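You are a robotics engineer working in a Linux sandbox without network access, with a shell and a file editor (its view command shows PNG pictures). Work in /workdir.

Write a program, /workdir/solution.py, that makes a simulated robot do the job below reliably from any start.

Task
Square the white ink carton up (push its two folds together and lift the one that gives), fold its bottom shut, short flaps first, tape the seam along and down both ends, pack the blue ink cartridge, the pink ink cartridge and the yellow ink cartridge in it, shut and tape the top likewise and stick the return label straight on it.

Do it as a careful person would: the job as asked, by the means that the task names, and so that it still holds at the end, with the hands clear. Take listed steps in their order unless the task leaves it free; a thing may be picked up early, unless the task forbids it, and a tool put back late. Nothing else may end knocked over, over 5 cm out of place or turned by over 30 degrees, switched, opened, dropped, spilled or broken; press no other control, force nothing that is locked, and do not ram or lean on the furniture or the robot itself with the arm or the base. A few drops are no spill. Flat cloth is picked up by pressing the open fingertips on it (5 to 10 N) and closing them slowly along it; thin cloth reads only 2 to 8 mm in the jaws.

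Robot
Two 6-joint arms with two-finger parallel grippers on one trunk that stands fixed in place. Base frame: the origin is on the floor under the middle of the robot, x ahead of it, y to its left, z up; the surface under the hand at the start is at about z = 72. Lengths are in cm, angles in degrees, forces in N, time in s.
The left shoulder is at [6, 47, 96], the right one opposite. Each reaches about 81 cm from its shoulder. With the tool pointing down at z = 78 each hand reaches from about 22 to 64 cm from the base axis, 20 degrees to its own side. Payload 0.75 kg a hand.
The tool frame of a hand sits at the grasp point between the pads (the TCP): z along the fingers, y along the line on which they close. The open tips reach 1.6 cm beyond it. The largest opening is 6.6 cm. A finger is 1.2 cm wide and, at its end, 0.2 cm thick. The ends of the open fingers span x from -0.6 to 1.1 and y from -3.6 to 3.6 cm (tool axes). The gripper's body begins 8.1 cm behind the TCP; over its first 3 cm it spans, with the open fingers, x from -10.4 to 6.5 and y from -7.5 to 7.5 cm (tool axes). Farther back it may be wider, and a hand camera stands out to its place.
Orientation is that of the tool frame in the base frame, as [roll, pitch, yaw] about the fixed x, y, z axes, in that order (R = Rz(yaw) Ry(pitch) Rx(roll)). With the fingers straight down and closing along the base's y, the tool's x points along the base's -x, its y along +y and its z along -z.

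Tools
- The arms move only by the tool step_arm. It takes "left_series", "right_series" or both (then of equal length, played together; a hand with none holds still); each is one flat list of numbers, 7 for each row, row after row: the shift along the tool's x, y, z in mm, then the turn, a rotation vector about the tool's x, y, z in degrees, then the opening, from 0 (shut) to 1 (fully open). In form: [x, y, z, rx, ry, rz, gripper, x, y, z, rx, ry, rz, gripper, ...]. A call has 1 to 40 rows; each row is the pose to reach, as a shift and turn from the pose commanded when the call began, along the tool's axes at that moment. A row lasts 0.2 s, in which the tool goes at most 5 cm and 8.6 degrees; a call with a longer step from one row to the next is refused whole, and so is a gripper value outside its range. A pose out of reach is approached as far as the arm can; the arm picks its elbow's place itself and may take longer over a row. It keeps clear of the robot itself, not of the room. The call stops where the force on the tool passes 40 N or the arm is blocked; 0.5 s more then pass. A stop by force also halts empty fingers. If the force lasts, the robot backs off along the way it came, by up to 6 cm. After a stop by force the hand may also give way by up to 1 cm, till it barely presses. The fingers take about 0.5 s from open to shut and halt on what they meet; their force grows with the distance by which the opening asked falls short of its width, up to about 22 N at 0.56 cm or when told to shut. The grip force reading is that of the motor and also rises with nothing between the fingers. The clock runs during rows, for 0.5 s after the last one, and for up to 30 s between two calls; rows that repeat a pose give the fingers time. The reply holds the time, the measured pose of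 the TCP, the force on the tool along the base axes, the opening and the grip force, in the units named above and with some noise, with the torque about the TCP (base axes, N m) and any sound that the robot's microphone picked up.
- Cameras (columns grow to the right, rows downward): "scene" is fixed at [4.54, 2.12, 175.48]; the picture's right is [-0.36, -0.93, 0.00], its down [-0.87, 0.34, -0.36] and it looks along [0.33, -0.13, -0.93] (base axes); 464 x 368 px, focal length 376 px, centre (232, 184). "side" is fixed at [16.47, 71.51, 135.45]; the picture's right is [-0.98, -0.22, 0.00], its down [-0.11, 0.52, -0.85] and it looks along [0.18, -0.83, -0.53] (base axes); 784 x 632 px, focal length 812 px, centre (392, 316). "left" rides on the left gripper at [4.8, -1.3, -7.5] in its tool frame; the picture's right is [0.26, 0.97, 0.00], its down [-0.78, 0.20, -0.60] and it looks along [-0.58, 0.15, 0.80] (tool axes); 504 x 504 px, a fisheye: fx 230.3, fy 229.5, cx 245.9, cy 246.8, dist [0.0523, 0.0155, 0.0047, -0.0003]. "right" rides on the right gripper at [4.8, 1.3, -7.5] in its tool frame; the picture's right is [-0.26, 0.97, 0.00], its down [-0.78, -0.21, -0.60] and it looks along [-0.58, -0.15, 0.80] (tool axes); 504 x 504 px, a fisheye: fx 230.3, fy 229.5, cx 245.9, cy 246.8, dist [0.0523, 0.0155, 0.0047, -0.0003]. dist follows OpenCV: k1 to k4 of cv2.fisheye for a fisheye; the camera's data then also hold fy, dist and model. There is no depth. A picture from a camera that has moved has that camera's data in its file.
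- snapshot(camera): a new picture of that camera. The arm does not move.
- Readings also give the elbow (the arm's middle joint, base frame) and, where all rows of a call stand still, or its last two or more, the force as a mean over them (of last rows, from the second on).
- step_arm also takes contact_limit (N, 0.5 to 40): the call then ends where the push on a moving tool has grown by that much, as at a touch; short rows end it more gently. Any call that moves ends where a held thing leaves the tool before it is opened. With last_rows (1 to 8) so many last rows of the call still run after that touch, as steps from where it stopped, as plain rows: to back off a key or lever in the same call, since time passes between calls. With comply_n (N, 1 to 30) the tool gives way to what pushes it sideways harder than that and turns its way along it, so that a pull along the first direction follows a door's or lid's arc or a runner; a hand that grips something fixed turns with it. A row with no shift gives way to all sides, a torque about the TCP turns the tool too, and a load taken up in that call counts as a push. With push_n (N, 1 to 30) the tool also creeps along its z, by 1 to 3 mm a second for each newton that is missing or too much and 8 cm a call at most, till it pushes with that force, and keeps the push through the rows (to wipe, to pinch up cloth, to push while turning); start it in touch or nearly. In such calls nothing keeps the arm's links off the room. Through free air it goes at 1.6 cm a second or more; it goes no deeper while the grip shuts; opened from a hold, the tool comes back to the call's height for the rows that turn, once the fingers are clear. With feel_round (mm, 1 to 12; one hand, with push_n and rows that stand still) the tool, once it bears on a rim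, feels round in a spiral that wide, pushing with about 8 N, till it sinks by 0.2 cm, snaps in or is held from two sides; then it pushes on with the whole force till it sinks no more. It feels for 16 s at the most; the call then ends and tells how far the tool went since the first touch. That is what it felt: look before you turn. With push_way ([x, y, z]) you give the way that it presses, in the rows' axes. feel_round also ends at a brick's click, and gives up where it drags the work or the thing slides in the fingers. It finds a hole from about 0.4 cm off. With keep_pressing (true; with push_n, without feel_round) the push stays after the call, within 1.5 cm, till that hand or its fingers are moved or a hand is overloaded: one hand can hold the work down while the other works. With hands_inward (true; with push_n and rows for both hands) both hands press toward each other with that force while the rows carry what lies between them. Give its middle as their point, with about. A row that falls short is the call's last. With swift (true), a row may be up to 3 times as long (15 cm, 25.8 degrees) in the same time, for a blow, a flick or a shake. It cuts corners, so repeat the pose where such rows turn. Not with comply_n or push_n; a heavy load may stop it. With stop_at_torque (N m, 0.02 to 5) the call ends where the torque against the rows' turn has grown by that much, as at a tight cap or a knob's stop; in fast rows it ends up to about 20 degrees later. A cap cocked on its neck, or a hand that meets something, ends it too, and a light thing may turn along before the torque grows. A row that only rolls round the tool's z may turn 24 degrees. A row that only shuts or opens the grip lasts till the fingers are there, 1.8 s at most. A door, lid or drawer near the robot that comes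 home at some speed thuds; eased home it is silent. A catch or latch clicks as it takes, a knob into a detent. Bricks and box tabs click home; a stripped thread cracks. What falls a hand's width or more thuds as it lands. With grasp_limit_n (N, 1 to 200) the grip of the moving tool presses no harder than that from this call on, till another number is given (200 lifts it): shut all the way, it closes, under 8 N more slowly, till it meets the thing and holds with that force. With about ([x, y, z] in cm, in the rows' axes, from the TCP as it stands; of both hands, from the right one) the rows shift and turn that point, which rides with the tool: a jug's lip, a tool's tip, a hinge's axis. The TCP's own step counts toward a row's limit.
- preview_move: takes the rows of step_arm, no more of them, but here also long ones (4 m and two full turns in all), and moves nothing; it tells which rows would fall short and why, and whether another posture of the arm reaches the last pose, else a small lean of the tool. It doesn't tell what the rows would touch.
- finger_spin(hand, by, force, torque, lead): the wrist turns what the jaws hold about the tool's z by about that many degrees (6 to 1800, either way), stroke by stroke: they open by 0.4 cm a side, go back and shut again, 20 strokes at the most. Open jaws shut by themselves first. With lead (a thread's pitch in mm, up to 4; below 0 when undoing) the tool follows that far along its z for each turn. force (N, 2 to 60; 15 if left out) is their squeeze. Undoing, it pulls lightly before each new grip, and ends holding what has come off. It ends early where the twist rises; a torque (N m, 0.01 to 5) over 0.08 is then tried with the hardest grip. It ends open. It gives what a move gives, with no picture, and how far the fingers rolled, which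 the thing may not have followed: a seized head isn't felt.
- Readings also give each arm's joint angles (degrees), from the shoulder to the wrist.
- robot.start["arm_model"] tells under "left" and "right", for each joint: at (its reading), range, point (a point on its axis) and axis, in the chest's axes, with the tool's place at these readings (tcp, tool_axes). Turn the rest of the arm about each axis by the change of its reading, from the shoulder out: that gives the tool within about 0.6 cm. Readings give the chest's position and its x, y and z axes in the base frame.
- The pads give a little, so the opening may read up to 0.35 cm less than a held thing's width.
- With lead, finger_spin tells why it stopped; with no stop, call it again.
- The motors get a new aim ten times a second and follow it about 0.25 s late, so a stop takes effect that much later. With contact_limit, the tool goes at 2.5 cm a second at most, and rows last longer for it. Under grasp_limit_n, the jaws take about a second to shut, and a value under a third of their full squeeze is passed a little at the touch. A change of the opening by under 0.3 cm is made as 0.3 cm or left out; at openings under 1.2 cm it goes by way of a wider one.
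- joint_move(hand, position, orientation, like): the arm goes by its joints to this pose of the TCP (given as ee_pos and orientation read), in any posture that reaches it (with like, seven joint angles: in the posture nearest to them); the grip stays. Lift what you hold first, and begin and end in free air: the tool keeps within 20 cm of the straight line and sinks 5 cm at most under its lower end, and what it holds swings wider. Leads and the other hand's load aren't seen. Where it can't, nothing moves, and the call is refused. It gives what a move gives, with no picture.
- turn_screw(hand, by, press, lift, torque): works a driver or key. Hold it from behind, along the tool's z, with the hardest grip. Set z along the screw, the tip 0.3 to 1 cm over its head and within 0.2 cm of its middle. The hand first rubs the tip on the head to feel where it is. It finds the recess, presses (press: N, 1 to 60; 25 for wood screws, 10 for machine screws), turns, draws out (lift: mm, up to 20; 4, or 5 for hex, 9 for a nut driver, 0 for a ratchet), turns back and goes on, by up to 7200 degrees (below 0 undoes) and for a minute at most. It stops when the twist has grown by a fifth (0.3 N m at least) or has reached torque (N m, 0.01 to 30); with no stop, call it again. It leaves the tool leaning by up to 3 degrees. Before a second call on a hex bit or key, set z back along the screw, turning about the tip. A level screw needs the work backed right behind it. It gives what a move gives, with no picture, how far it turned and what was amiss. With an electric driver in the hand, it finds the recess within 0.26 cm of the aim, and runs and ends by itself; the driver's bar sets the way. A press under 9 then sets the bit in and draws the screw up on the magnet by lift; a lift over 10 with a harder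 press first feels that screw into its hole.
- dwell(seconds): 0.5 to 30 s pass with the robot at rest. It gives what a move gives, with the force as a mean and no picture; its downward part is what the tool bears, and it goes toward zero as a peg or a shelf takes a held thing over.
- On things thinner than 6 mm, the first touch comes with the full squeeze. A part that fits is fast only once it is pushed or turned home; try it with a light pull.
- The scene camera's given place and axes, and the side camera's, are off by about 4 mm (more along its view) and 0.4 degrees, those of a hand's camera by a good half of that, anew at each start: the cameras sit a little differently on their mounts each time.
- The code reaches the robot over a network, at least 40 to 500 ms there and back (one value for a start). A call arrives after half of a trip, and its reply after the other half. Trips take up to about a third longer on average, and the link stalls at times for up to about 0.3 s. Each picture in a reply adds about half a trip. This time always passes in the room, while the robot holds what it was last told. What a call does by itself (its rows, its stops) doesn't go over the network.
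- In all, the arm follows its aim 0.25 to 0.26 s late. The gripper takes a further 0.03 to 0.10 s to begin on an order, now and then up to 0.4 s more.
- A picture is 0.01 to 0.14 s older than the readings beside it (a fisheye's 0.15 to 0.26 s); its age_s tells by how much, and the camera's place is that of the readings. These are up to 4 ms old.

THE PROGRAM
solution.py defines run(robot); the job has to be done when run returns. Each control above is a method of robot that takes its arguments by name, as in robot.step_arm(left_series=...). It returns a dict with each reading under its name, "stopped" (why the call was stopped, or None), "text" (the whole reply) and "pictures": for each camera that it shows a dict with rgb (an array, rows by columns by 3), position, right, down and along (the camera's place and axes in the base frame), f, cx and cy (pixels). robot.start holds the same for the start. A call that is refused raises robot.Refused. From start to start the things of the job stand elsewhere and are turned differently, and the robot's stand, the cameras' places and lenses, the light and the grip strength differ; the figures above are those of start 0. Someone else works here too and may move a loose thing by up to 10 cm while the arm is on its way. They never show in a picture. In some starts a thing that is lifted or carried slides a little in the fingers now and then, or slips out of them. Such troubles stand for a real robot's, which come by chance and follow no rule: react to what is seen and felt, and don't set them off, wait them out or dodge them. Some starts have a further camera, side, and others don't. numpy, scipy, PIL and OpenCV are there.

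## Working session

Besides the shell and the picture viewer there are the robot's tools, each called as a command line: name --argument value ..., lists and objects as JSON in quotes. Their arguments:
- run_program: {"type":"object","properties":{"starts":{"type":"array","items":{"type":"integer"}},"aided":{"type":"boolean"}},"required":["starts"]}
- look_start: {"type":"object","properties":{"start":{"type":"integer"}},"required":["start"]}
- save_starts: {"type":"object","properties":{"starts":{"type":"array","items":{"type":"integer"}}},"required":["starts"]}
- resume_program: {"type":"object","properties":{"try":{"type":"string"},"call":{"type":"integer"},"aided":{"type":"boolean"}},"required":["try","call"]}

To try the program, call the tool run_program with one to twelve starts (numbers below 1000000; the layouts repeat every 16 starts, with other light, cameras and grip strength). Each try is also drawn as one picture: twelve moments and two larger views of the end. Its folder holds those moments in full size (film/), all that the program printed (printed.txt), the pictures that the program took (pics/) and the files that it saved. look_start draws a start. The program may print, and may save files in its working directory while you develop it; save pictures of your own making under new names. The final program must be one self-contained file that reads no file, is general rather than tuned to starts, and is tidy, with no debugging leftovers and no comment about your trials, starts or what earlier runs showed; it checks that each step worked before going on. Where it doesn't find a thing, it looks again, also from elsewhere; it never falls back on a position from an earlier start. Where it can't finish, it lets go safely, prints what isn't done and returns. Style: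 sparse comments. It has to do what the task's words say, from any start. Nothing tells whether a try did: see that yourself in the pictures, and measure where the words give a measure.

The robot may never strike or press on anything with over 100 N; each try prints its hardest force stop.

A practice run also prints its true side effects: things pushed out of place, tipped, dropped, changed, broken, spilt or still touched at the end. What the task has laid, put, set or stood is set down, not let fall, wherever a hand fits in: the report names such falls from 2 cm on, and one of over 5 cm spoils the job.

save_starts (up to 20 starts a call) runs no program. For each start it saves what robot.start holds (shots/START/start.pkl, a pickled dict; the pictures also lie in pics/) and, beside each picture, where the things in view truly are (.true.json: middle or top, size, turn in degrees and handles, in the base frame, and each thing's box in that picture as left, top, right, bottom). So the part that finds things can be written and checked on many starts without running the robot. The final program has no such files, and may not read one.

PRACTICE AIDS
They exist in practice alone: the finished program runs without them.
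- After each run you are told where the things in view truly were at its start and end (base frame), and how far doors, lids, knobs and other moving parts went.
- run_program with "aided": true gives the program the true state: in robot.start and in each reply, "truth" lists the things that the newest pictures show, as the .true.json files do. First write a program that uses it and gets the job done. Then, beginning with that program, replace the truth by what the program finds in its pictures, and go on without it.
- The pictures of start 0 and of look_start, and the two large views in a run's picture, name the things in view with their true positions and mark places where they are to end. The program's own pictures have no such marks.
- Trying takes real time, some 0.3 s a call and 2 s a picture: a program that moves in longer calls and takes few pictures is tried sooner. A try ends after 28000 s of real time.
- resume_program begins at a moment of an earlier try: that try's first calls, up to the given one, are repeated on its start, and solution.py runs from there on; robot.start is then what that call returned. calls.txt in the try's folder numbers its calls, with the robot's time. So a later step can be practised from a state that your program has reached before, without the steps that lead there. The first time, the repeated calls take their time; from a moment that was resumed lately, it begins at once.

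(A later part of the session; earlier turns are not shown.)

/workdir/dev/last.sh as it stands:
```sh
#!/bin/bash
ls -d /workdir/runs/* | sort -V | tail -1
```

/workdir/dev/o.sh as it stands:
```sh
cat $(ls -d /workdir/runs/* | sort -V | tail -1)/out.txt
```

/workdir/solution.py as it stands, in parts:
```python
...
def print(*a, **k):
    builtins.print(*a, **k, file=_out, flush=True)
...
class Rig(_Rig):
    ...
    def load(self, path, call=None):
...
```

resume_program --try "053_start11" --call 307 --aided true

```text
start 11: the program ran to its end; ended at 610 s after 32 calls; force stops 0; side effects: none; picture: runs/055_start11/film.png
truly, at the start (base frame, cm): blue ink cartridge middle [34.3, -34.0, 74.6], turned 3.0 degrees; white ink carton inside top [43.3, 0.0, 79.8], turned -90.0 degrees; pink ink cartridge middle [56.4, -33.7, 74.6], turned -82.0 degrees; yellow ink cartridge middle [47.7, -34.0, 74.6], turned 2.0 degrees; return label middle [55.3, 25.5, 79.5], turned -90.0 degrees; white ink carton left bottom flap middle [39.3, 3.5, 72.8], turned to 0.0 degrees (shut 90.0, open 0.0); white ink carton front bottom flap middle [38.9, 0.0, 72.2], turned to 0.0 degrees (shut 90.0, open 0.0); white ink carton left wall middle [47.8, 3.5, 72.8], turned to 2.0 degrees (shut 90.0, open 0.0); white ink carton right bottom flap middle [39.3, -18.5, 72.4], turned to -0.0 degrees (shut 90.0, open 0.0); white ink carton back bottom flap middle [38.9, -15.0, 73.1], turned to 0.0 degrees (shut 90.0, open 0.0); white ink carton left top flap middle [56.3, 3.5, 72.8], turned to 0.0 degrees (shut 90.0, open 0.0); white ink carton right wall middle [47.8, -18.5, 72.4], turned to 2.0 degrees (shut 90.0, open 0.0); white ink carton back wall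 middle [47.8, -15.0, 73.1], turned to 178.0 degrees (shut 90.0, open 0.0); white ink carton front top flap middle [56.7, 0.0, 72.2], turned to 0.0 degrees (shut 90.0, open 0.0); blue tape gun middle [51.2, -47.3, 74.9], turned -2.0 degrees; label feeder middle [57.9, 25.5, 75.7], turned -90.0 degrees
truly, at the end (base frame, cm): white ink carton middle [46.9, -7.8, 77.2], turned -124.0 degrees; blue ink cartridge middle [34.3, -34.0, 74.6], turned 3.0 degrees; white ink carton inside top [40.6, -3.4, 72.8], turned -124.0 degrees; pink ink cartridge middle [56.4, -33.7, 74.6], turned -82.0 degrees; yellow ink cartridge middle [48.2, -34.0, 74.6], turned -1.0 degrees; return label middle [55.3, 25.5, 79.5], turned -90.0 degrees; white ink carton right wall middle [34.1, -12.9, 77.2], turned to 87.4 degrees (shut 90.0, open 0.0); white ink carton left wall middle [46.7, 5.5, 77.2], turned to 87.4 degrees (shut 90.0, open 0.0); white ink carton right top flap middle [34.1, -12.9, 85.7], turned to 0.4 degrees (shut 90.0, open 0.0); white ink carton left top flap middle [46.8, 5.5, 85.7], turned to -0.5 degrees (shut 90.0, open 0.0); white ink carton right bottom flap middle [36.1, -9.7, 72.7], turned to 92.2 degrees (shut 90.0, open 0.0); white ink carton left bottom flap middle [44.7, 2.3, 72.6], turned to 89.9 degrees (shut 90.0, open 0.0); white ink carton back wall middle [33.9, 0.4, 77.2], turned to 92.6 degrees (shut 90.0, open 0.0); white ink carton back top flap middle [34.0, 0.3, 86.1], turned to 1.2 degrees (shut 90.0, open 0.0); white ink carton front top flap middle [46.9, -7.8, 86.1], turned to 0.2 degrees (shut 90.0, open 0.0); white ink carton back bottom flap middle [37.1, -1.8, 72.2], turned to 90.3 degrees (shut 90.0, open 0.0)
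truly, parts that move: white ink carton left bottom flap turns from 90 (shut) to 0 (open) degrees: 0 at the start, 0 to 90 on the way, 89.9 at the end; white ink carton front bottom flap turns from 90 (shut) to 0 (open) degrees: 0 at the start, 0 to 90.2 on the way, 90.2 at the end; white ink carton left wall turns from 90 (shut) to 0 (open) degrees: 2 at the start, 2 to 87.5 on the way, 87.4 at the end; white ink carton right bottom flap turns from 90 (shut) to 0 (open) degrees: -0 at the start, -0 to 92.2 on the way, 92.2 at the end; white ink carton back bottom flap turns from 90 (shut) to 0 (open) degrees: 0 at the start, 0 to 90.3 on the way, 90.3 at the end; white ink carton left top flap turns from 90 (shut) to 0 (open) degrees: 0 at the start, -0.6 to 0 on the way, -0.5 at the end; white ink carton right wall turns from 90 (shut) to 0 (open) degrees: 2 at the start, 2 to 87.5 on the way, 87.4 at the end; white ink carton back wall turns from 90 (shut) to 0 (open) degrees: 178 at the start, 92.5 to 178 on the way, 92.6 at the end
```

```bash
cd /workdir; dev/o.sh; cat dev/sheet.py; ls $(dev/last.sh)
```

```text
[[ -0.83  -0.56   0.    39.86]
 [  0.56  -0.83   0.   -10.27]
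 [  0.     0.     1.    84.65]
 [  0.     0.     0.     1.  ]]
(np.float64(1.0435507108495954), array([-40.91,  29.64, 126.49,  47.14, -52.26, 161.6 ]))
(np.float64(0.7373844518252632), array([   0.68,   41.03,   99.09, -110.65,  -81.11, -140.33]))
clamp l 9.5,-6.3,0.0 lag 0.0,0.3,-0.0 F -7,12,-0 | r -10.1,6.2,-0.0 lag 0.5,-0.2,0.0 F 5,-10,-0 |  C=[35.7, -16.5, 84.7]/-32/90 bb=90 fb=90 lb=90 lt=-1 LW=88 rb=92
     {'': array([-0.03,  7.49,  0.05]), 'left wall': array([11.07,  0.15,  0.05]), 'back wall': array([-0.2 , -7.82,  0.05])} [-46.37  33.82 115.36  44.85 -45.31 157.46] [   8.04   40.32  100.69 -104.7   -75.94 -139.43]
turned l 9.6,-5.9,0.1 lag -0.1,-0.1,-0.1 F -5,12,2 | r -10.3,5.7,0.1 lag 0.8,0.4,-0.1 F 2,-13,-2 |  C=[34.0, -8.7, 84.7]/-51/90 bb=90 fb=90 lb=90 lt=-1 LW=87 rb=92
     {'': array([-0.48,  7.61,  0.05]), 'left wall': array([10.94,  0.74,  0.05]), 'back wall': array([ 0.09, -7.82,  0.05])} [-27.97  39.32 102.86  88.95 -63.71 139.26] [  20.04   30.02  124.49  -69.7   -58.54 -154.43]
checkpoint turned call 318
up l 9.8,-5.8,-0.5 lag -0.3,-0.2,0.5 F -1,11,-1 | r -10.1,5.7,0.0 lag 0.6,0.3,-0.0 F 3,-12,-2 |  C=[33.8, -8.5, 89.5]/-51/91 bb=90 fb=90 lb=90 lt=-1 LW=87 rb=92
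     {'': array([-0.2 ,  7.66, -0.15]), 'left wall': array([11.16,  0.71, -0.55]), 'back wall': array([ 0.29, -7.71, -0.45])} [-27.87  32.82 103.46  92.75 -63.81 131.96] [  20.24   21.42  125.09  -74.9   -56.24 -144.83]
  !! 324 ['stopped in row 13 (left hand): the held thing left the tool; the commanded pose is now the measured one']
f0 l 9.7,-6.1,-0.1 lag 0.0,0.0,0.0 F 0,0,-0 | r -10.1,6.0,0.5 lag 0.0,0.1,0.0 F -0,-1,0 |  C=[34.4, -8.4, 93.2]/-57/115 bb=90 bt=1 fb=90 lb=90 lt=-1 LW=87 rb=92
     {'': array([-1.02,  6.3 , -3.8 ]), 'left wall': array([10.21, -0.85, -4.  ]), 'back wall': array([-0.02, -7.81,  2.17])} [-25.37  41.72  97.26  84.95 -83.21  93.46] [ 16.74  25.72 116.09 -90.   -67.54 -90.63]
f1 l 9.9,-6.4,0.6 lag -0.4,0.4,-0.6 F 1,4,-1 | r -9.9,6.2,0.3 lag 0.4,-0.2,-0.3 F -2,-4,-1 |  C=[40.1, -8.0, 95.0]/-99/142 bb=90 bt=1 fb=90 lb=90 lt=-1 LW=87 rb=92
     {'': array([-0.24,  6.72, -3.01]), 'left wall': array([10.96, -0.47, -2.9 ]), 'back wall': array([ 0.05, -8.06,  1.17])} [-32.57  38.52 120.06  43.85 -77.41  43.56] [ 18.14  27.22 122.89 -78.3  -66.14 -31.23]
f2 l 10.1,-6.0,0.2 lag -0.6,-0.0,-0.2 F 1,2,-1 | r -9.7,6.5,0.0 lag 0.1,-0.5,-0.0 F -2,-3,-0 |  C=[46.5, -8.1, 79.7]/-126/96 bb=90 fb=90 lb=90 lt=-1 LW=87 rb=92
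     {'': array([ 0.3 ,  7.68, -1.8 ]), 'left wall': array([11.32,  0.24, -1.7 ]), 'back wall': array([ 0.06, -7.68, -0.1 ])} [-32.27  44.22 113.26  56.35 -55.21 -20.24] [ 17.24  45.92 107.29 -93.7  -68.44  28.47]
free l 13.2,-9.7,0.2 lag -0.2,0.1,-0.2 F -0,0,-2 | r -13.0,9.8,-0.0 lag -0.0,-0.2,0.0 F 0,-0,-1 |  C=[46.9, -7.8, 77.2]/-124/90 bb=90 bt=1 lb=90 LW=87 rb=92
     {'': array([0.77, 7.84, 0.7 ]), 'left wall': array([11.62,  0.15,  0.7 ]), 'back wall': array([ 0.18, -7.52,  0.7 ])} [-26.47  42.12 120.66  60.15 -60.01 -16.34] [ 10.34  45.72 107.99 -99.5  -71.74  27.37]
checkpoint upright call 339
import sys,glob,os,cv2,numpy as np
# usage: sheet.py out cols scale files...
out,cols,h=sys.argv[1],int(sys.argv[2]),int(sys.argv[3])
fs=sys.argv[4:]
ims=[]
for f in fs:
    im=cv2.imread(f); s=h/im.shape[0]
    im=cv2.resize(im,None,fx=s,fy=s,interpolation=cv2.INTER_CUBIC if s>1 else cv2.INTER_AREA)
    cv2.putText(im,os.path.basename(f)[:-4],(3,14),0,0.5,(0,255,255),1)
    ims.append(im)
w=max(i.shape[1] for i in ims); hh=max(i.shape[0] for i in ims)
rows=(len(ims)+cols-1)//cols
W=np.zeros((rows*hh,cols*w,3),np.uint8)
for k,i in enumerate(ims): W[k//cols*hh:k//cols*hh+i.shape[0],k%cols*w:k%cols*w+i.shape[1]]=i
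cv2.imwrite(out,W)
calls.txt
ck_turned.pkl
ck_upright.pkl
clamp_scene.pkl
clamp_scene.png
clamp_side.pkl
clamp_side.png
f0_scene.pkl
f0_scene.png
f0_side.pkl
f0_side.png
f1_scene.pkl
f1_scene.png
f1_side.pkl
f1_side.png
f2_scene.pkl
f2_scene.png
f2_side.pkl
f2_side.png
film
film.png
free_scene.pkl
free_scene.png
free_side.pkl
free_side.png
out.txt
pics
printed.txt
replies.txt
s0_scene.pkl
s0_scene.png
solution.py
turned_scene.pkl
turned_scene.png
up_scene.pkl
up_scene.png
up_side.pkl
up_side.png
x_scene.pkl
x_scene.png
```

```bash
cd /workdir; D=$(dev/last.sh); python3 dev/sheet.py v/s.png 3 420 $D/clamp_side.png $D/up_side.png $D/f0_side.png $D/f1_side.png $D/f2_side.png $D/free_side.png; cat $D/printed.txt | tail -5; tail -12 $D/calls.txt | cut -c1-200
```

```text
328 600.1 s step_arm
329 600.3 s snapshot
330 600.6 s snapshot
331 601.0 s snapshot
332 605.9 s step_arm
333 606.2 s snapshot
334 606.5 s snapshot
335 606.8 s snapshot
336 609.1 s step_arm
337 609.3 s snapshot
338 609.6 s snapshot
339 610.0 s snapshot
```

View /workdir/v/s.png

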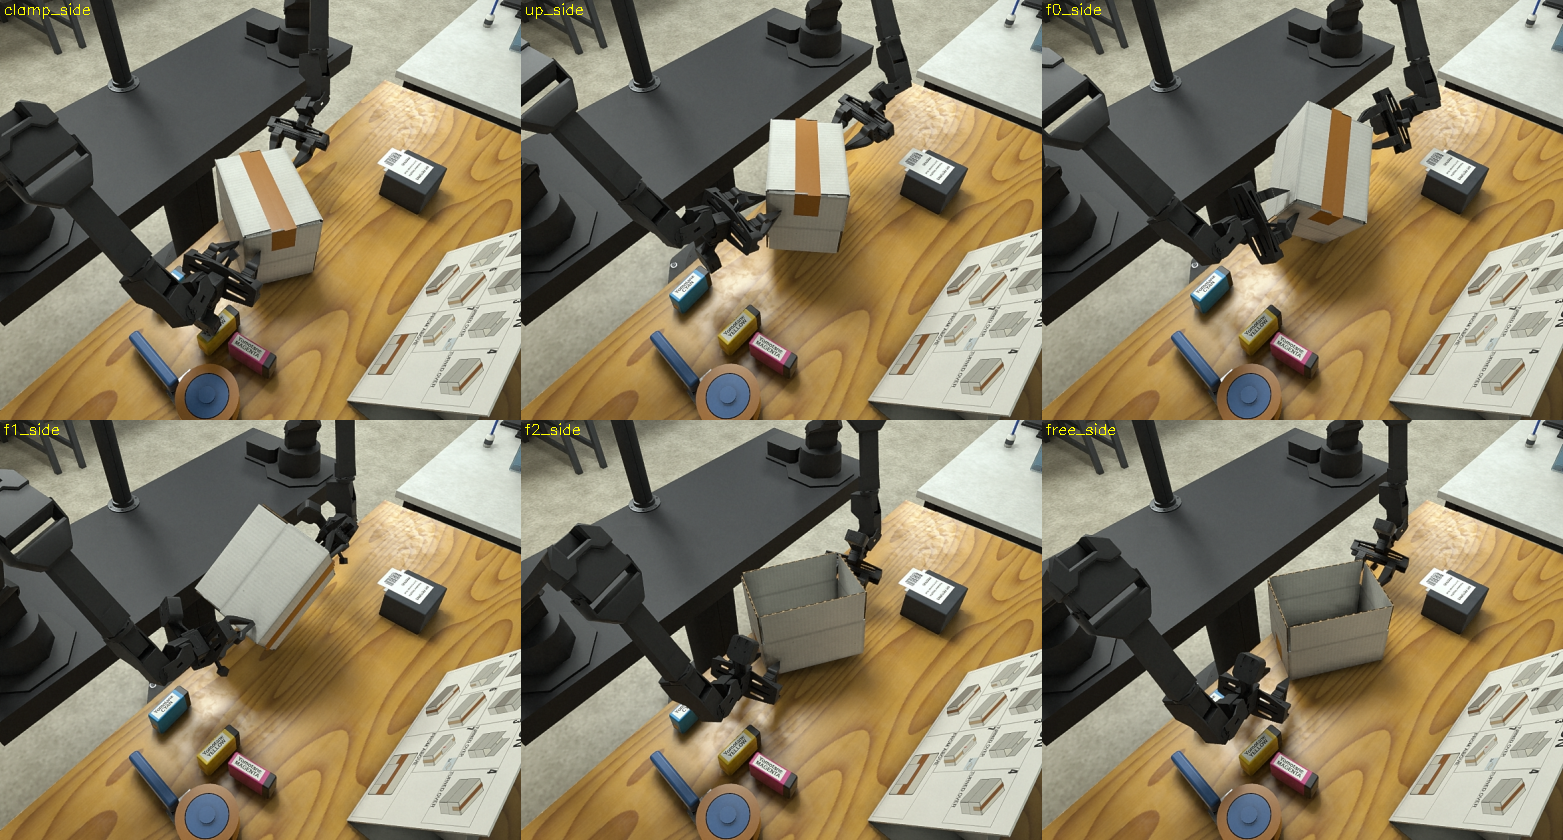

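```bash
cd /workdir; sed -n '/^def run/,$p' runs/033_start11/solution.py; cat runs/033_start11/out.txt | cut -c1-220; echo; cat runs/037_start11/out.txt | cut -c1-220
```

```text
def run(robot):
    rig = Rig(robot)
    rig.load('023_start11/ck_a60.pkl')
    C = pose([47.8, 0, 72])
    PL = lambda y, z, t=28: C @ tip_pose([-2.3, y, z], toward(-90, t, -90))
    PR = lambda y, z, t=31: C @ tip_pose([-2.4, y, z], toward(90, t, 90))
    def R(t, c=None):
        rep(rig, t, c, frame=C)
    arc = lambda a, r=15: PR(-10 - r * math.cos(math.radians(a)), .2 + r * math.sin(math.radians(a)))
    rig.go(left=PL(12.3, .1, 42), turn=3)
    R('tilt', 'scene')
    for a, r in ((70, 13.5), (80, 13.5), (88, 13.5)):
        ok = rig.go(right=arc(a, r), speed=.8)
        R('a%d' % a, 'scene')
        if not ok: break
    rig.save('a90')
    R('a3', 'side')
    for a in (75, 60, 50, 40, 30, 20):
        rig.go(right=arc(a, 14), speed=.8)
        R('b%d' % a, 'scene')
    rig.go(right=arc(20, 18), speed=.8)
    R('free', 'scene')
    rig.read(robot.dwell(seconds=10))
    R('free10', 'side')
  !! near left label feeder -0.9
tilt l -2.4,12.3,0.3 lag 0.1,-0.0,-0.2 F -6,2,5 | r -2.3,-17.2,12.6 lag -0.3,0.2,-0.3 F 0,-3,1 |  C=[49.5, 1.2, 72.3]/-90/1 LW=63
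a70 l -2.4,12.4,0.4 lag 0.1,-0.1,-0.3 F -7,2,5 | r -2.3,-14.8,12.8 lag -0.1,0.2,0.1 F -1,-2,1 |  C=[49.5, 1.3, 72.4]/-90/1 LW=73
a80 l -2.3,12.4,0.4 lag -0.0,-0.1,-0.3 F -6,1,4 | r -2.2,-12.5,13.3 lag -0.2,0.1,0.2 F 2,-1,0 |  C=[49.5, 1.2, 72.5]/-90/2 LW=81
a88 l -2.3,12.4,0.4 lag -0.0,-0.1,-0.3 F -5,2,3 | r -2.3,-10.7,13.5 lag -0.1,0.2,0.1 F -2,-3,0 |  C=[49.4, 1.2, 72.8]/-91/2 LW=88
checkpoint a90 call 68
a3 l -2.3,12.4,0.4 lag -0.0,-0.1,-0.3 F -5,2,3 | r -2.3,-10.7,13.5 lag -0.1,0.2,0.1 F -2,-3,0 |  C=[49.4, 1.2, 72.8]/-91/2 LW=88
b75 l -2.2,12.4,0.5 lag -0.1,-0.1,-0.4 F -5,1,4 | r -2.5,-13.7,13.5 lag 0.1,0.1,0.2 F -1,-2,-1 |  C=[49.4, 1.2, 73.0]/-91/3 LW=73
b60 l -2.2,12.4,0.5 lag -0.1,-0.1,-0.4 F -4,-0,3 | r -2.5,-16.8,12.1 lag 0.1,-0.2,0.2 F 1,-0,-1 |  C=[49.5, 1.3, 73.0]/-90/3 LW=60
b50 l -2.2,12.4,0.5 lag -0.1,-0.1,-0.4 F -4,2,3 | r -2.3,-18.8,10.7 lag -0.1,-0.2,0.3 F 3,2,-2 |  C=[49.6, 1.2, 72.3]/-90/1 LW=54
b40 l -2.2,12.4,0.5 lag -0.1,-0.1,-0.4 F -3,1,4 | r -2.6,-20.6,9.0 lag 0.2,-0.1,0.2 F -1,-1,-1 |  C=[49.6, 1.2, 72.2]/-90/0 LW=45
b30 l -2.2,12.3,0.5 lag -0.1,-0.0,-0.4 F -3,2,4 | r -2.4,-22.0,7.1 lag -0.0,-0.1,0.1 F 0,-0,-0 |  C=[49.6, 1.3, 72.2]/-90/0 LW=37
b20 l -2.2,12.3,0.5 lag -0.1,-0.0,-0.4 F -3,0,3 | r -2.5,-23.1,4.9 lag 0.1,-0.1,0.1 F 1,0,-1 |  C=[49.7, 1.3, 72.2]/-90/0 LW=35
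free l -2.2,12.3,0.5 lag -0.1,-0.0,-0.4 F -3,-1,3 | r -2.6,-26.8,6.1 lag 0.2,-0.1,0.3 F 1,0,-1 |  C=[49.7, 1.3, 72.2]/-90/0 LW=35
free10 l -2.2,12.3,0.5 lag -0.1,-0.0,-0.4 F -2,-1,3 | r -2.5,-26.8,6.1 lag 0.1,-0.1,0.2 F 1,0,-1 |  C=[49.7, 1.3, 72.2]/-90/0 LW=35

  !! near left label feeder -0.4
shut l 29.6,52.1,107.8 lag 0.2,-0.0,0.2 F 1,0,1 | r 40.2,-5.6,89.3 lag 0.3,-0.1,0.1 F 0,0,-1 |  C=[46.4, 0.1, 76.1]/-89/20 bb=-2 ft=2 lt=-1 LW=40
0.23
hang l 29.6,52.1,107.8 lag 0.3,-0.0,0.3 F 2,-0,-1 | r 43.5,-3.5,97.6 lag 0.4,-0.6,-0.2 F 4,6,2 |  C=[33.9, 4.3, 86.7]/-110/89 bb=-1 ft=1 lt=-1 LW=49
[ 48.04  42.12  38.89   3.5   89.26 -21.83]
down l 29.6,52.1,107.8 lag 0.3,-0.0,0.3 F 1,1,0 | r 43.6,-3.5,95.4 lag 0.4,-0.5,-1.0 F -0,0,1 |  C=[33.9, 4.2, 84.7]/-109/90 ft=1 lt=-1 LW=48
stood l 29.6,52.1,107.8 lag 0.3,-0.0,0.3 F 1,-0,0 | r 43.2,-4.7,101.3 lag 0.4,-0.5,-0.0 F 7,7,4 |  C=[34.1, 4.3, 84.6]/-109/90 lt=-1 LW=47
checkpoint stood call 97
[37.68 14.7  72.  ] [ 37.58 -19.33  72.  ] 47.1
pre l 37.3,18.0,83.7 lag 0.0,0.0,0.0 F -2,-0,1 | r 37.7,-22.1,84.2 lag -0.0,-0.0,-0.1 F 1,0,-2 |  C=[34.1, 4.3, 84.6]/-109/90 ft=1 lt=-1 LW=47
t47 l 39.0,11.8,84.1 lag -1.0,-0.9,-0.1 F 0,14,3 | r 38.1,-16.6,84.0 lag -0.8,1.0,-0.0 F -1,-14,4 |  C=[34.4, 4.2, 84.6]/-112/90 bt=2 lt=-1 LW=52
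t70 l 39.1,11.7,84.1 lag -1.1,-1.0,-0.1 F -2,16,3 | r 38.3,-16.4,84.0 lag -1.0,1.1,-0.0 F -2,-16,1 |  C=[34.3, 4.1, 84.6]/-113/90 bt=2 lt=-1 LW=55
t90 l 39.8,11.0,84.0 lag -1.8,-1.7,-0.0 F -2,26,6 | r 39.1,-16.0,84.0 lag -1.8,2.0,-0.0 F 6,-25,4 |  C=[34.5, 3.5, 84.6]/-116/90 bt=3 lt=-1 LW=65
  !! 108 ['stopped in row 4 (left hand): the held thing left the tool; the commanded pose is now the measured one']
t110 l 38.6,7.7,84.4 lag -0.0,-0.0,-0.0 F -0,2,0 | r 37.4,-12.5,84.0 lag -0.0,0.0,0.0 F 0,-0,-0 |  C=[30.7, 0.3, 84.6]/-134/90 bt=1 lt=-1 LW=115
t125 l 38.3,6.0,84.0 lag -0.3,-0.1,-0.0 F 2,1,-2 | r 37.2,-10.9,83.7 lag 0.1,0.3,0.3 F -2,-2,1 |  C=[30.1, -1.0, 84.6]/-138/90 bt=1 lt=-1 LW=129
t135 l 38.5,5.0,84.2 lag -0.6,-0.2,-0.2 F 1,2,-0 | r 37.3,-10.0,83.6 lag 0.0,0.5,0.4 F 0,-4,-1 |  C=[30.3, -1.0, 84.7]/-144/90 bt=1 lt=-1 LW=135
b110 l 38.3,7.6,84.2 lag -0.3,-0.1,-0.2 F 1,0,-0 | r 37.3,-12.3,83.6 lag 0.0,0.1,0.4 F 2,-0,-1 |  C=[30.6, 0.4, 84.6]/-137/90 bt=1 lt=-1 LW=117
b95 l 38.0,9.1,84.0 lag -0.0,-0.1,-0.0 F -2,1,0 | r 37.4,-13.7,83.8 lag -0.1,0.1,0.2 F 1,1,-1 |  C=[30.7, 1.1, 84.6]/-129/90 bt=1 lt=-1 LW=104
b80 l 38.0,10.0,84.2 lag -0.1,0.1,-0.2 F 1,-1,-1 | r 37.3,-14.7,83.9 lag 0.0,-0.0,0.1 F 4,2,-1 |  C=[30.9, 1.8, 84.6]/-126/90 bt=1 lt=-1 LW=94
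free l 37.4,14.0,83.9 lag -0.0,0.1,0.1 F -1,0,-2 | r 37.9,-18.7,83.8 lag 0.0,0.0,0.2 F 3,1,-2 |  C=[30.9, 1.8, 84.6]/-126/90 bt=1 lt=-1 LW=94
checkpoint square call 121
```

```bash
cd /workdir; for r in 030 031 032; do echo "## $r"; sed -n '/^def run/,$p' runs/${r}_start*/solution.py; cat runs/${r}_start*/out.txt | cut -c1-200; done; ls shots; python3 - <<'EOF'
import json,glob
for s in range(16):
    f=glob.glob(f'/workdir/shots/{s}/pics/*scene*.true.json') or glob.glob(f'/workdir/shots/{s}/*scene*.true.json')
    if not f: continue
    d=json.load(open(f[0]))
    d = d if isinstance(d,list) else d.get('things',d)
    o={t['name']:t for t in d}
    g=lambda n:(tuple(round(x) for x in o[n].get('centre',o[n].get('top'))[:2]),round(o[n]['yaw'])) if n in o else None
    print(s,'F',g('white ink carton inside'),'b',g('blue ink cartridge'),'p',g('pink ink cartridge'),'y',g('yellow ink cartridge'),'gun',g('blue tape gun'),'feed',g('label feeder'), o['label feeder']['size'])
EOF
```

```text
## 030
def run(robot):
    rig = Rig(robot)
    rig.load('027_start0/ck_lo.pkl')
    GT = pose([-18.5, -3.3, 2.35], rot(Y, 10) @ np.diag([-1., 1, -1]))
    rig.right.point = GT[:3, 3]
    psi = 112
    t = rot(Z, psi) @ X
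    P = lambda s, z, lam: gunpose(np.array([40.7, -21, 74.3 + z]) + t * s, psi, lam) @ inverse(GT)
    def R(t, c='scene'):
        G = rig.right.at @ GT
        print(t, 'roller', G[:3, 3], 'w', G[:3, 2], 'lag', (rig.right.goal @ GT - G)[:3, 3], rig.right.force, rig.right.opening, rig.reply['right_ft_torque'])
        for k in c.split(): r = rig.snap(k, t)
        if c: gun_state(rig, r)
    RL = toward(-100, 0, 0)
    rig.go(right=P(0, 0, 15), left=tip_pose([47, 9, 72.7], RL), speed=.5)
    rig.go(right=P(0, 0, 15), left=tip_pose([47, 9, 72.7], RL), push={'left': -12 * Z, 'right': -15 * Z}, hold=4)
    R('t1', '')
    rig.go(right=P(6, 0, 15), speed=.4)
    R('t2', 'scene')
    rig.go(right=P(6, 0, 35), turn=3)
    R('t3', '')
    rig.go(right=P(12, 0, 35), speed=.4)
    R('t4', 'scene')
    rig.go(right=P(12, 0, -25), turn=3)
    R('t5', '')
    rig.go(right=P(17, 0, -25), speed=.4)
    R('t6', 'scene')
    rig.go(right=P(18, 3, 15), push={'right': 0 * Z})
    R('t7', 'scene')
t1 roller [ 40.61 -20.99  74.31] w [-0.93 -0.38  0.  ] lag [ 0.09 -0.01 -0.01] [ 0.5 -0.2  9.6] 2.19 [0.0, -0.26, -0.05]
t2 roller [ 38.37 -16.67  73.46] w [-0.93 -0.37  0.03] lag [0.08 1.23 0.84] [ 0.6 -1.   4.7] 2.43 [-0.5, -0.36, -0.07]
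   gun [39.2, -17.5, 89.4] -72.0 87 in tool [-3.84  2.54 -0.21  4.88 -0.9  -1.71]
t3 roller [ 37.59 -15.81  72.61] w [-0.93 -0.36  0.04] lag [0.87 0.38 1.69] [-0.8  0.  -1.2] 2.43 [-0.2, -0.14, -0.07]
t4 roller [ 35.66 -10.67  72.53] w [-0.93 -0.36  0.04] lag [0.54 0.79 1.77] [-0.2  0.4  1.8] 2.43 [-0.52, -0.27, -0.1]
   gun [34.9, -6.9, 88.0] -71.0 87 in tool [-3.85  2.49 -0.12  4.87 -0.92 -1.69]
t5 roller [ 35.74 -11.59  72.36] w [-0.92 -0.39  0.04] lag [0.46 1.72 1.94] [-0.4 -0.6  2.4] 2.4 [0.24, 0.03, 0.07]
t6 roller [34.33 -7.35 72.11] w [-0.93 -0.37  0.04] lag [-0.    2.11  2.19] [ 0.1 -4.8  3.1] 2.4 [0.7, 0.07, -0.01]
   gun [38.1, -15.8, 84.4] 120.0 85 in tool [-3.97  0.98 -0.32  5.44  0.82 -1.54]
t7 roller [33.93 -4.57 77.05] w [-0.93 -0.37  0.01] lag [0.03 0.26 0.25] [ 0.2 -1.3 -4.6] 2.19 [0.15, -0.01, -0.12]
   gun [34.8, -5.2, 92.4] -54.0 94 in tool [-4.07  1.62  0.31  4.96 -0.11 -1.96]
## 031
def run(robot):
    rig = Rig(robot)
    rig.load('027_start0/ck_lo.pkl')
    GT = pose([-18.5, -3.3, 2.35], rot(Y, 10) @ np.diag([-1., 1, -1]))
    rig.right.point = GT[:3, 3]
    psi = 180
    t = rot(Z, psi) @ X
    P = lambda s, z, lam: gunpose(np.array([38.5, 3.5, 74.0 + z]) + t * s, psi, lam) @ inverse(GT)
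    def R(t, c='scene'):
        G = rig.right.at @ GT
        print(t, 'roller', G[:3, 3], 'w', G[:3, 2], 'lag', (rig.right.goal @ GT - G)[:3, 3], rig.right.force, rig.right.opening, rig.reply['right_ft_torque'], rig.right.q)
        for k in c.split(): r = rig.snap(k, t)
        if c: gun_state(rig, r)
    RL = toward(0, 0, 0)
    rig.go(right=shifted(rig.right.goal, 6 * Z), left=tip_pose([49, 10, 82], RL))
    q = solve_joints('right', P(0, 6, 8), np.array([44, 30, 92, -70, -47, -135.]))[0]
    q1 = solve_joints('right', P(0, 6, 8), rig.right.aim)[0]
    print(q, q1)
    rig.go(right=q, left=tip_pose([49, 10, 74], RL))
    R('t0', 'scene')
    rig.go(right=P(0, 1, 8), speed=1); rig.learn('right')
    rig.go(right=P(0, 0, 8), left=tip_pose([49, 10, 72.7], RL), speed=.5)
    rig.go(right=P(0, 0, 8), left=tip_pose([49, 10, 72.7], RL), push={'left': -12 * Z, 'right': -8 * Z}, hold=4)
    R('t1', '')
    rig.go(right=P(4, 0, 8), speed=.4)
    R('t2', 'scene')
    rig.go(right=P(9, 0, 8), speed=.4)
    R('t3', 'scene')
    rig.go(right=P(11, 3, 8), push={'right': 0 * Z})
    R('t7', 'scene right')
[  44.15   30.72   92.45  -70.76  -46.94 -134.77] [  44.15   30.72   92.45 -250.76   46.94   45.23]
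t0 roller [38.61  3.16 79.63] w [ 0.   -1.    0.01] lag [-0.11  0.34  0.37] [ 0.5 -0.4 -5. ] 2.19 [0.02, 0.09, 0.05] [  44.05   30.78   92.6   -71.46  -46.69 -134.95]
   gun [41.5, 3.6, 94.5] -9.0 88 in tool [-4.38  1.74  0.11  4.84 -0.01 -1.52]
t1 roller [38.18  4.06 74.43] w [ 0.02 -1.   -0.  ] lag [ 0.32 -0.56 -0.43] [-7.5 -1.3 11.8] 2.24 [0.17, -0.38, -0.02] [  44.95   37.28   93.4   -64.66  -50.09 -145.35]
t2 roller [35.3   3.26 73.92] w [-0.02 -1.    0.  ] lag [-0.8   0.24  0.08] [0.9 0.3 9.7] 2.27 [0.03, -0.25, -0.07] [  47.35   33.98  101.    -57.36  -48.99 -151.15]
   gun [38.5, 3.4, 89.1] -9.0 88 in tool [-4.13  2.03 -0.05  4.98 -0.37 -1.56]
t3 roller [30.2   3.22 73.94] w [-0.01 -1.    0.01] lag [-0.7   0.28  0.06] [ 0.7  0.7 11.6] 2.27 [0.12, -0.34, -0.04] [  52.75   29.78  109.4   -48.96  -48.59 -158.55]
   gun [33.3, 3.4, 89.1] -8.0 88 in tool [-4.17  1.99 -0.08  4.96 -0.38 -1.59]
t7 roller [27.16  2.41 75.09] w [-0.02 -1.    0.04] lag [0.34 1.09 1.91] [ 1.   0.1 -5.1] 2.19 [0.14, 0.18, 0.1] [  55.35   25.58  112.6   -48.06  -44.99 -155.65]
   gun [30.5, 3.1, 89.9] -26.0 87 in tool [-4.3   1.57 -0.01  4.99 -0.05 -1.66]
## 032
def run(robot):
    rig = Rig(robot); rig.right.grip = rig.left.grip = 0
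    rig.go(right=shifted(rig.right.goal, [0, -2, 5]))
    print(rig.right.force)
    rig.snap('scene', 'a')
    rig.go(right=shifted(rig.right.goal, [4, -12, 5]))
    print(rig.right.force)
    rig.snap('scene', 'b')
[-0.4  1.  -5. ]
[-1.4  0.9 -5.1]
0
1
10
11
12
13
14
15
2
3
4
5
6
7
8
9
0 F ((33, 0), -90) b ((24, -34), 3) p ((45, -35), -123) y ((35, -34), 21) gun ((41, -47), -2) feed ((48, 26), -90) [12.0, 11.8, 7.5]Traceback (most recent call last):
  File "<stdin>", line 9, in <module>
KeyError: 'label feeder'
```

```bash
cd /workdir; for r in 019 020 021 022 023; do echo "## $r"; sed -n '/^def run/,$p' runs/${r}_start11/solution.py; cat runs/${r}_start11/out.txt | cut -c1-200; done 2>/dev/null | head -150;  python3 - <<'EOF'
import json,glob
for s in range(16):
    o={}
    for f in glob.glob(f'/workdir/shots/{s}/pics/*.true.json'):
        d=json.load(open(f))
        d = d if isinstance(d,list) else d.get('things',d)
        o.update({t['name']:t for t in d})
    g=lambda n:(*[round(x) for x in o[n].get('centre',o[n].get('top'))[:2]],round(o[n]['yaw'])) if n in o else None
    print(s,'F',g('white ink carton inside'),'b',g('blue ink cartridge'),'p',g('pink ink cartridge'),'y',g('yellow ink cartridge'),'gun',g('blue tape gun'),'feed',g('label feeder'),'lab',g('return label'))
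EOF
```

```text
## 019
## 020
## 021
def run(robot):
    rig = Rig(robot)
    rig.load('018_start11/ck_cal.pkl')
    C = flat_frame(rig.snap('scene', 's'))
    RL, RR = toward(-90, 28, -90), toward(90, 31, 90)
    PL = lambda y, z: C @ tip_pose([-3.9, y, z], RL)
    PR = lambda y, z: C @ tip_pose([-4.1, y, z], RR)
    R = lambda t, c=None: rep(rig, t, c, frame=C)
    rig.swing(left=PL(12.5, 12), right=PR(-27.3, 12), grip={'left': 0, 'right': 0})
    rig.go(left=PL(12.5, 2), right=PR(-27.3, 2), speed=1.5)
    rig.learn(*HANDS)
    rig.go(left=PL(12.5, 0), right=PR(-27.3, .3), speed=.6)
    R('a0', 'left right')
    rig.go(left=PL(11.4, 0), right=PR(-26.2, .3), speed=.4)
    R('a1')
    for d in (.4, .8, 1.2, 1.6, 2, 2.5, 3):
        rig.go(left=PL(11.4 - min(d, 1) * .6, -.1), right=PR(-26.2 + d, .3 + d * .8), speed=.4)
        R('d%.1f' % d)
    R('a3', 'left right side')
    rig.save('sq')
  !! near right yellow ink cartridge 0.1
  !! near right yellow ink cartridge -0.3
a0 l -3.8,12.5,0.1 lag -0.1,0.0,-0.1 F -0,0,2 | r -4.1,-27.3,0.1 lag 0.0,0.0,0.2 F -0,-0,0 |  C=[47.8, 0.0, 72.2]/-90/0 LW=2
  !! near right yellow ink cartridge -0.2
a1 l -3.8,11.4,0.2 lag -0.1,-0.0,-0.2 F 1,-1,0 | r -4.1,-26.2,0.2 lag -0.0,-0.0,0.1 F -0,-0,-0 |  C=[47.8, 0.0, 72.2]/-90/0 LW=2
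  !! near right yellow ink cartridge -0.2
d0.4 l -3.8,11.3,0.1 lag -0.1,-0.1,-0.2 F -3,3,4 | r -4.0,-26.0,0.3 lag -0.1,0.2,0.3 F 4,-2,-2 |  C=[48.0, 0.2, 72.2]/-90/0 LW=2
  !! near right yellow ink cartridge 0.1
d0.8 l -3.6,11.3,0.1 lag -0.3,-0.4,-0.2 F 1,3,1 | r -4.0,-26.0,0.6 lag -0.1,0.6,0.4 F 3,-5,-3 |  C=[48.2, 0.2, 72.3]/-91/1 LW=2
d1.2 l -3.5,11.4,0.1 lag -0.4,-0.6,-0.2 F -2,8,0 | r -3.8,-25.9,0.9 lag -0.3,0.9,0.4 F 3,-7,-1 |  C=[48.3, 0.3, 72.4]/-90/1 LW=2
d1.6 l -3.3,11.6,0.1 lag -0.6,-0.8,-0.2 F -2,10,2 | r -4.0,-25.7,1.0 lag -0.1,1.1,0.6 F -4,-9,-1 |  C=[48.3, 0.4, 72.4]/-91/1 LW=2
d2.0 l -3.3,11.6,0.1 lag -0.6,-0.8,-0.2 F -1,10,5 | r -3.8,-25.7,1.2 lag -0.3,1.5,0.7 F 0,-12,-1 |  C=[48.4, 0.5, 72.5]/-91/2 LW=2
d2.5 l -3.2,11.7,0.1 lag -0.7,-0.9,-0.2 F -2,12,6 | r -3.7,-25.5,1.5 lag -0.4,1.8,0.8 F 3,-15,-1 |  C=[48.5, 0.6, 72.6]/-91/2 LW=2
d3.0 l -3.1,11.9,0.1 lag -0.8,-1.1,-0.2 F -2,14,8 | r -3.6,-25.4,1.8 lag -0.5,2.2,0.9 F 2,-18,0 |  C=[48.6, 0.8, 72.7]/-91/3 LW=2
a3 l -3.1,11.9,0.1 lag -0.8,-1.1,-0.2 F -2,14,8 | r -3.6,-25.4,1.8 lag -0.5,2.2,0.9 F 2,-18,0 |  C=[48.6, 0.8, 72.7]/-91/3 LW=2
checkpoint sq call 44
## 022
def run(robot):
    rig = Rig(robot)
    rig.load('021_start11/ck_sq.pkl')
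    rig.ignore = ('yellow ink cartridge',)
    C = pose([47.8, 0, 72])
    RL, RR = toward(-90, 28, -90), toward(90, 31, 90)
    PL = lambda y, z: C @ tip_pose([-3.9, y, z], RL)
    PR = lambda y, z: C @ tip_pose([-4.1, y, z], RR)
    def R(t, c=None):
        rep(rig, t, c, frame=C)
        print('    wall', [x['now'] for x in rig.reply['truth'] if x['name'].endswith('wall')])
    for d in (.5, 1, 1.5, 2, 2.5, 3, 3.5, 4):
        ok = rig.go(left=PL(10.8 - d * .5, -.1), right=PR(-23.2 + d * .8, 2.7 + d * .6), speed=.4)
        R('d%.1f' % d)
        if not ok: break
    R('a3', 'side')
    rig.save('sq')
d0.5 l -3.0,11.9,0.1 lag -0.9,-1.4,-0.2 F -4,16,10 | r -3.4,-25.3,2.1 lag -0.7,2.5,0.9 F 3,-19,-2 |  LW=2
    wall [2.0, 178.0]
d1.0 l -3.0,12.0,0.1 lag -0.9,-1.7,-0.2 F -7,19,12 | r -3.2,-25.2,2.4 lag -0.9,2.8,0.9 F 3,-22,-0 |  LW=2
    wall [2.0, 178.0]
d1.5 l -2.9,12.0,0.1 lag -1.0,-1.9,-0.2 F -5,21,11 | r -3.1,-25.0,2.8 lag -1.0,3.0,0.8 F -2,-27,2 |  LW=12
    wall [12.1, 167.9]
d2.0 l -2.7,11.9,0.1 lag -1.2,-2.1,-0.2 F -7,26,11 | r -2.8,-25.0,3.1 lag -1.3,3.4,0.8 F -1,-26,2 |  LW=13
    wall [13.4, 166.7]
  !! 49 ['stopped in row 3 (left hand): the force on the tool passed its limit at 40 N (the readings are from after the stop); the commanded pose is now the measured one']
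d2.5 l -2.7,11.9,0.1 lag -0.0,0.0,-0.0 F -1,2,5 | r -2.6,-25.2,3.3 lag 0.0,-0.0,-0.0 F 0,-2,0 |  LW=7
    wall [6.8, 173.2]
a3 l -2.7,11.9,0.1 lag -0.0,0.0,-0.0 F -1,2,5 | r -2.6,-25.2,3.3 lag 0.0,-0.0,-0.0 F 0,-2,0 |  LW=6
    wall [6.8, 173.2]
checkpoint sq call 50
## 023
def run(robot):
    rig = Rig(robot)
    rig.load('022_start11/ck_sq.pkl')
    rig.ignore = ('yellow ink cartridge',)
    C = pose([47.8, 0, 72])
    RL, RR = toward(-90, 28, -90), toward(90, 31, 90)
    PL = lambda y, z: C @ tip_pose([-2.7, y, z], RL)
    PR = lambda y, z: C @ tip_pose([-2.6, y, z], RR)
    def R(t, c=None):
        rep(rig, t, c, frame=C)
    arc = lambda a, r=15: PR(-10 - r * math.cos(math.radians(a)), .2 + r * math.sin(math.radians(a)))
    for a, r in ((15, 14.6), (20, 14.5), (30, 14.4), (45, 14), (60, 14)):
        ok = rig.go(left=PL(11.7, 0), right=arc(a, r), speed=.8)
        R('a%d' % a, 'scene')
        if not ok: break
    rig.save('a60')
    R('a3', 'side')
    for a in (50, 40, 30, 20):
        rig.go(right=arc(a, 14), speed=.8)
        R('b%d' % a, 'scene')
a15 l -2.3,12.4,0.1 lag -0.4,-0.7,-0.1 F -4,6,2 | r -2.5,-24.7,3.6 lag -0.1,0.5,0.4 F -0,-5,-1 |  C=[49.5, 1.4, 72.9]/-90/4 LW=6
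a20 l -2.2,12.4,0.1 lag -0.5,-0.7,-0.1 F -4,8,3 | r -2.5,-24.5,4.7 lag -0.1,0.8,0.5 F 1,-8,-1 |  C=[49.6, 1.5, 73.2]/-90/5 LW=6
a30 l -1.8,12.8,0.1 lag -0.9,-1.1,-0.1 F -1,10,3 | r -2.3,-23.7,7.0 lag -0.3,1.2,0.4 F 0,-10,0 |  C=[49.9, 1.9, 73.9]/-91/9 LW=6
a45 l -1.8,12.8,0.1 lag -0.9,-1.1,-0.1 F -1,10,4 | r -2.2,-20.6,10.1 lag -0.4,0.7,-0.0 F -1,-8,4 |  C=[49.9, 1.7, 72.2]/-91/0 LW=44
a60 l -2.1,12.5,0.2 lag -0.6,-0.8,-0.2 F -0,4,0 | r -2.3,-17.2,12.6 lag -0.3,0.2,-0.3 F 1,-2,2 |  C=[49.7, 1.2, 72.2]/-90/0 LW=63
checkpoint a60 call 60
a3 l -2.1,12.5,0.2 lag -0.6,-0.8,-0.2 F -0,4,0 | r -2.3,-17.2,12.6 lag -0.3,0.2,-0.3 F 1,-2,2 |  C=[49.7, 1.2, 72.2]/-90/0 LW=63
b50 l -2.2,12.3,0.1 lag -0.5,-0.6,-0.1 F -1,3,1 | r -2.5,-19.0,10.9 lag -0.1,0.0,-0.0 F -1,-1,-1 |  C=[49.6, 1.1, 72.2]/-90/0 LW=55
b40 l -2.2,12.2,0.1 lag -0.5,-0.5,-0.1 F -0,3,0 | r -2.4,-20.8,9.1 lag -0.2,0.1,0.1 F 1,-3,1 |  C=[49.6, 1.1, 72.2]/-90/0 LW=45
b30 l -2.2,12.2,0.1 lag -0.5,-0.5,-0.1 F -0,3,1 | r -2.5,-22.5,7.0 lag -0.1,0.4,0.2 F -1,-4,2 |  C=[49.6, 1.1, 72.2]/-90/0 LW=35
b20 l -2.2,12.2,0.1 lag -0.5,-0.5,-0.1 F -1,4,1 | r -2.3,-23.6,5.0 lag -0.3,0.4,0.0 F 0,-4,0 |  C=[49.7, 1.2, 72.2]/-90/0 LW=26
0 F (33, 0, -90) b (24, -34, 3) p (45, -35, -123) y (35, -34, 21) gun (41, -47, -2) feed (48, 26, -90) lab (45, 26, -90)
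1 F (35, 4, -88) b (35, -34, -19) p (41, -34, 9) y (54, -31, 166) gun None feed None lab (67, 24, -88)
2 F (38, 0, -90) b (35, -32, -170) p (52, -31, -60) y (43, -34, 2) gun (46, -47, -2) feed (53, 26, -90) lab (50, 26, -90)
3 F (43, 4, -103) b (29, -34, 3) p (36, -34, -2) y (45, -33, -74) gun (46, -47, -2) feed (53, 26, -90) lab (50, 26, -90)
4 F (33, 0, -90) b (24, -34, 3) p (31, -34, -2) y (44, -30, 88) gun (41, -47, -2) feed (48, 26, -90) lab (45, 26, -90)
5 F (33, 0, -90) b (24, -34, 3) p (31, -34, -2) y (38, -34, 2) gun None feed (48, 26, -90) lab (45, 26, -90)
6 F (33, 0, -90) b (24, -34, 3) p (31, -34, -2) y (39, -34, 69) gun (41, -47, -2) feed None lab (45, 26, -90)
7 F (40, -1, -90) b (35, -34, -20) p (46, -33, 16) y (56, -34, 62) gun None feed None lab (65, 24, -57)
8 F (45, 4, -111) b (36, -33, 2) p (43, -36, -5) y (58, -31, -140) gun (50, -52, 11) feed None lab (67, 25, -93)
9 F (42, 2, -110) b (36, -32, 18) p (64, -29, -27) y (44, -32, 2) gun (63, -45, -3) feed (61, 28, -58) lab (59, 27, -58)
10 F (36, 8, -84) b (34, -37, 2) p (58, -37, -176) y (43, -33, -174) gun None feed None lab (57, 30, -119)
11 F (43, 0, -90) b (34, -34, 3) p (56, -34, -82) y (48, -34, 2) gun (51, -47, -2) feed (58, 26, -90) lab (55, 26, -90)
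12 F (33, 0, -90) b (24, -34, 3) p (31, -34, -2) y (47, -36, 78) gun (41, -47, -2) feed (48, 26, -90) lab (45, 26, -90)
13 F (33, 0, -90) b (24, -34, 3) p (36, -33, 26) y (46, -35, -58) gun (41, -47, -2) feed None lab (45, 26, -90)
14 F (42, 5, -93) b (24, -34, 3) p (31, -34, -2) y (41, -32, 86) gun (41, -47, -2) feed (48, 26, -90) lab (45, 26, -90)
15 F (40, -3, -71) b (38, -34, 23) p (48, -36, 1) y (56, -33, -7) gun (55, -48, 0) feed (52, 28, -56) lab (50, 27, -56)
```

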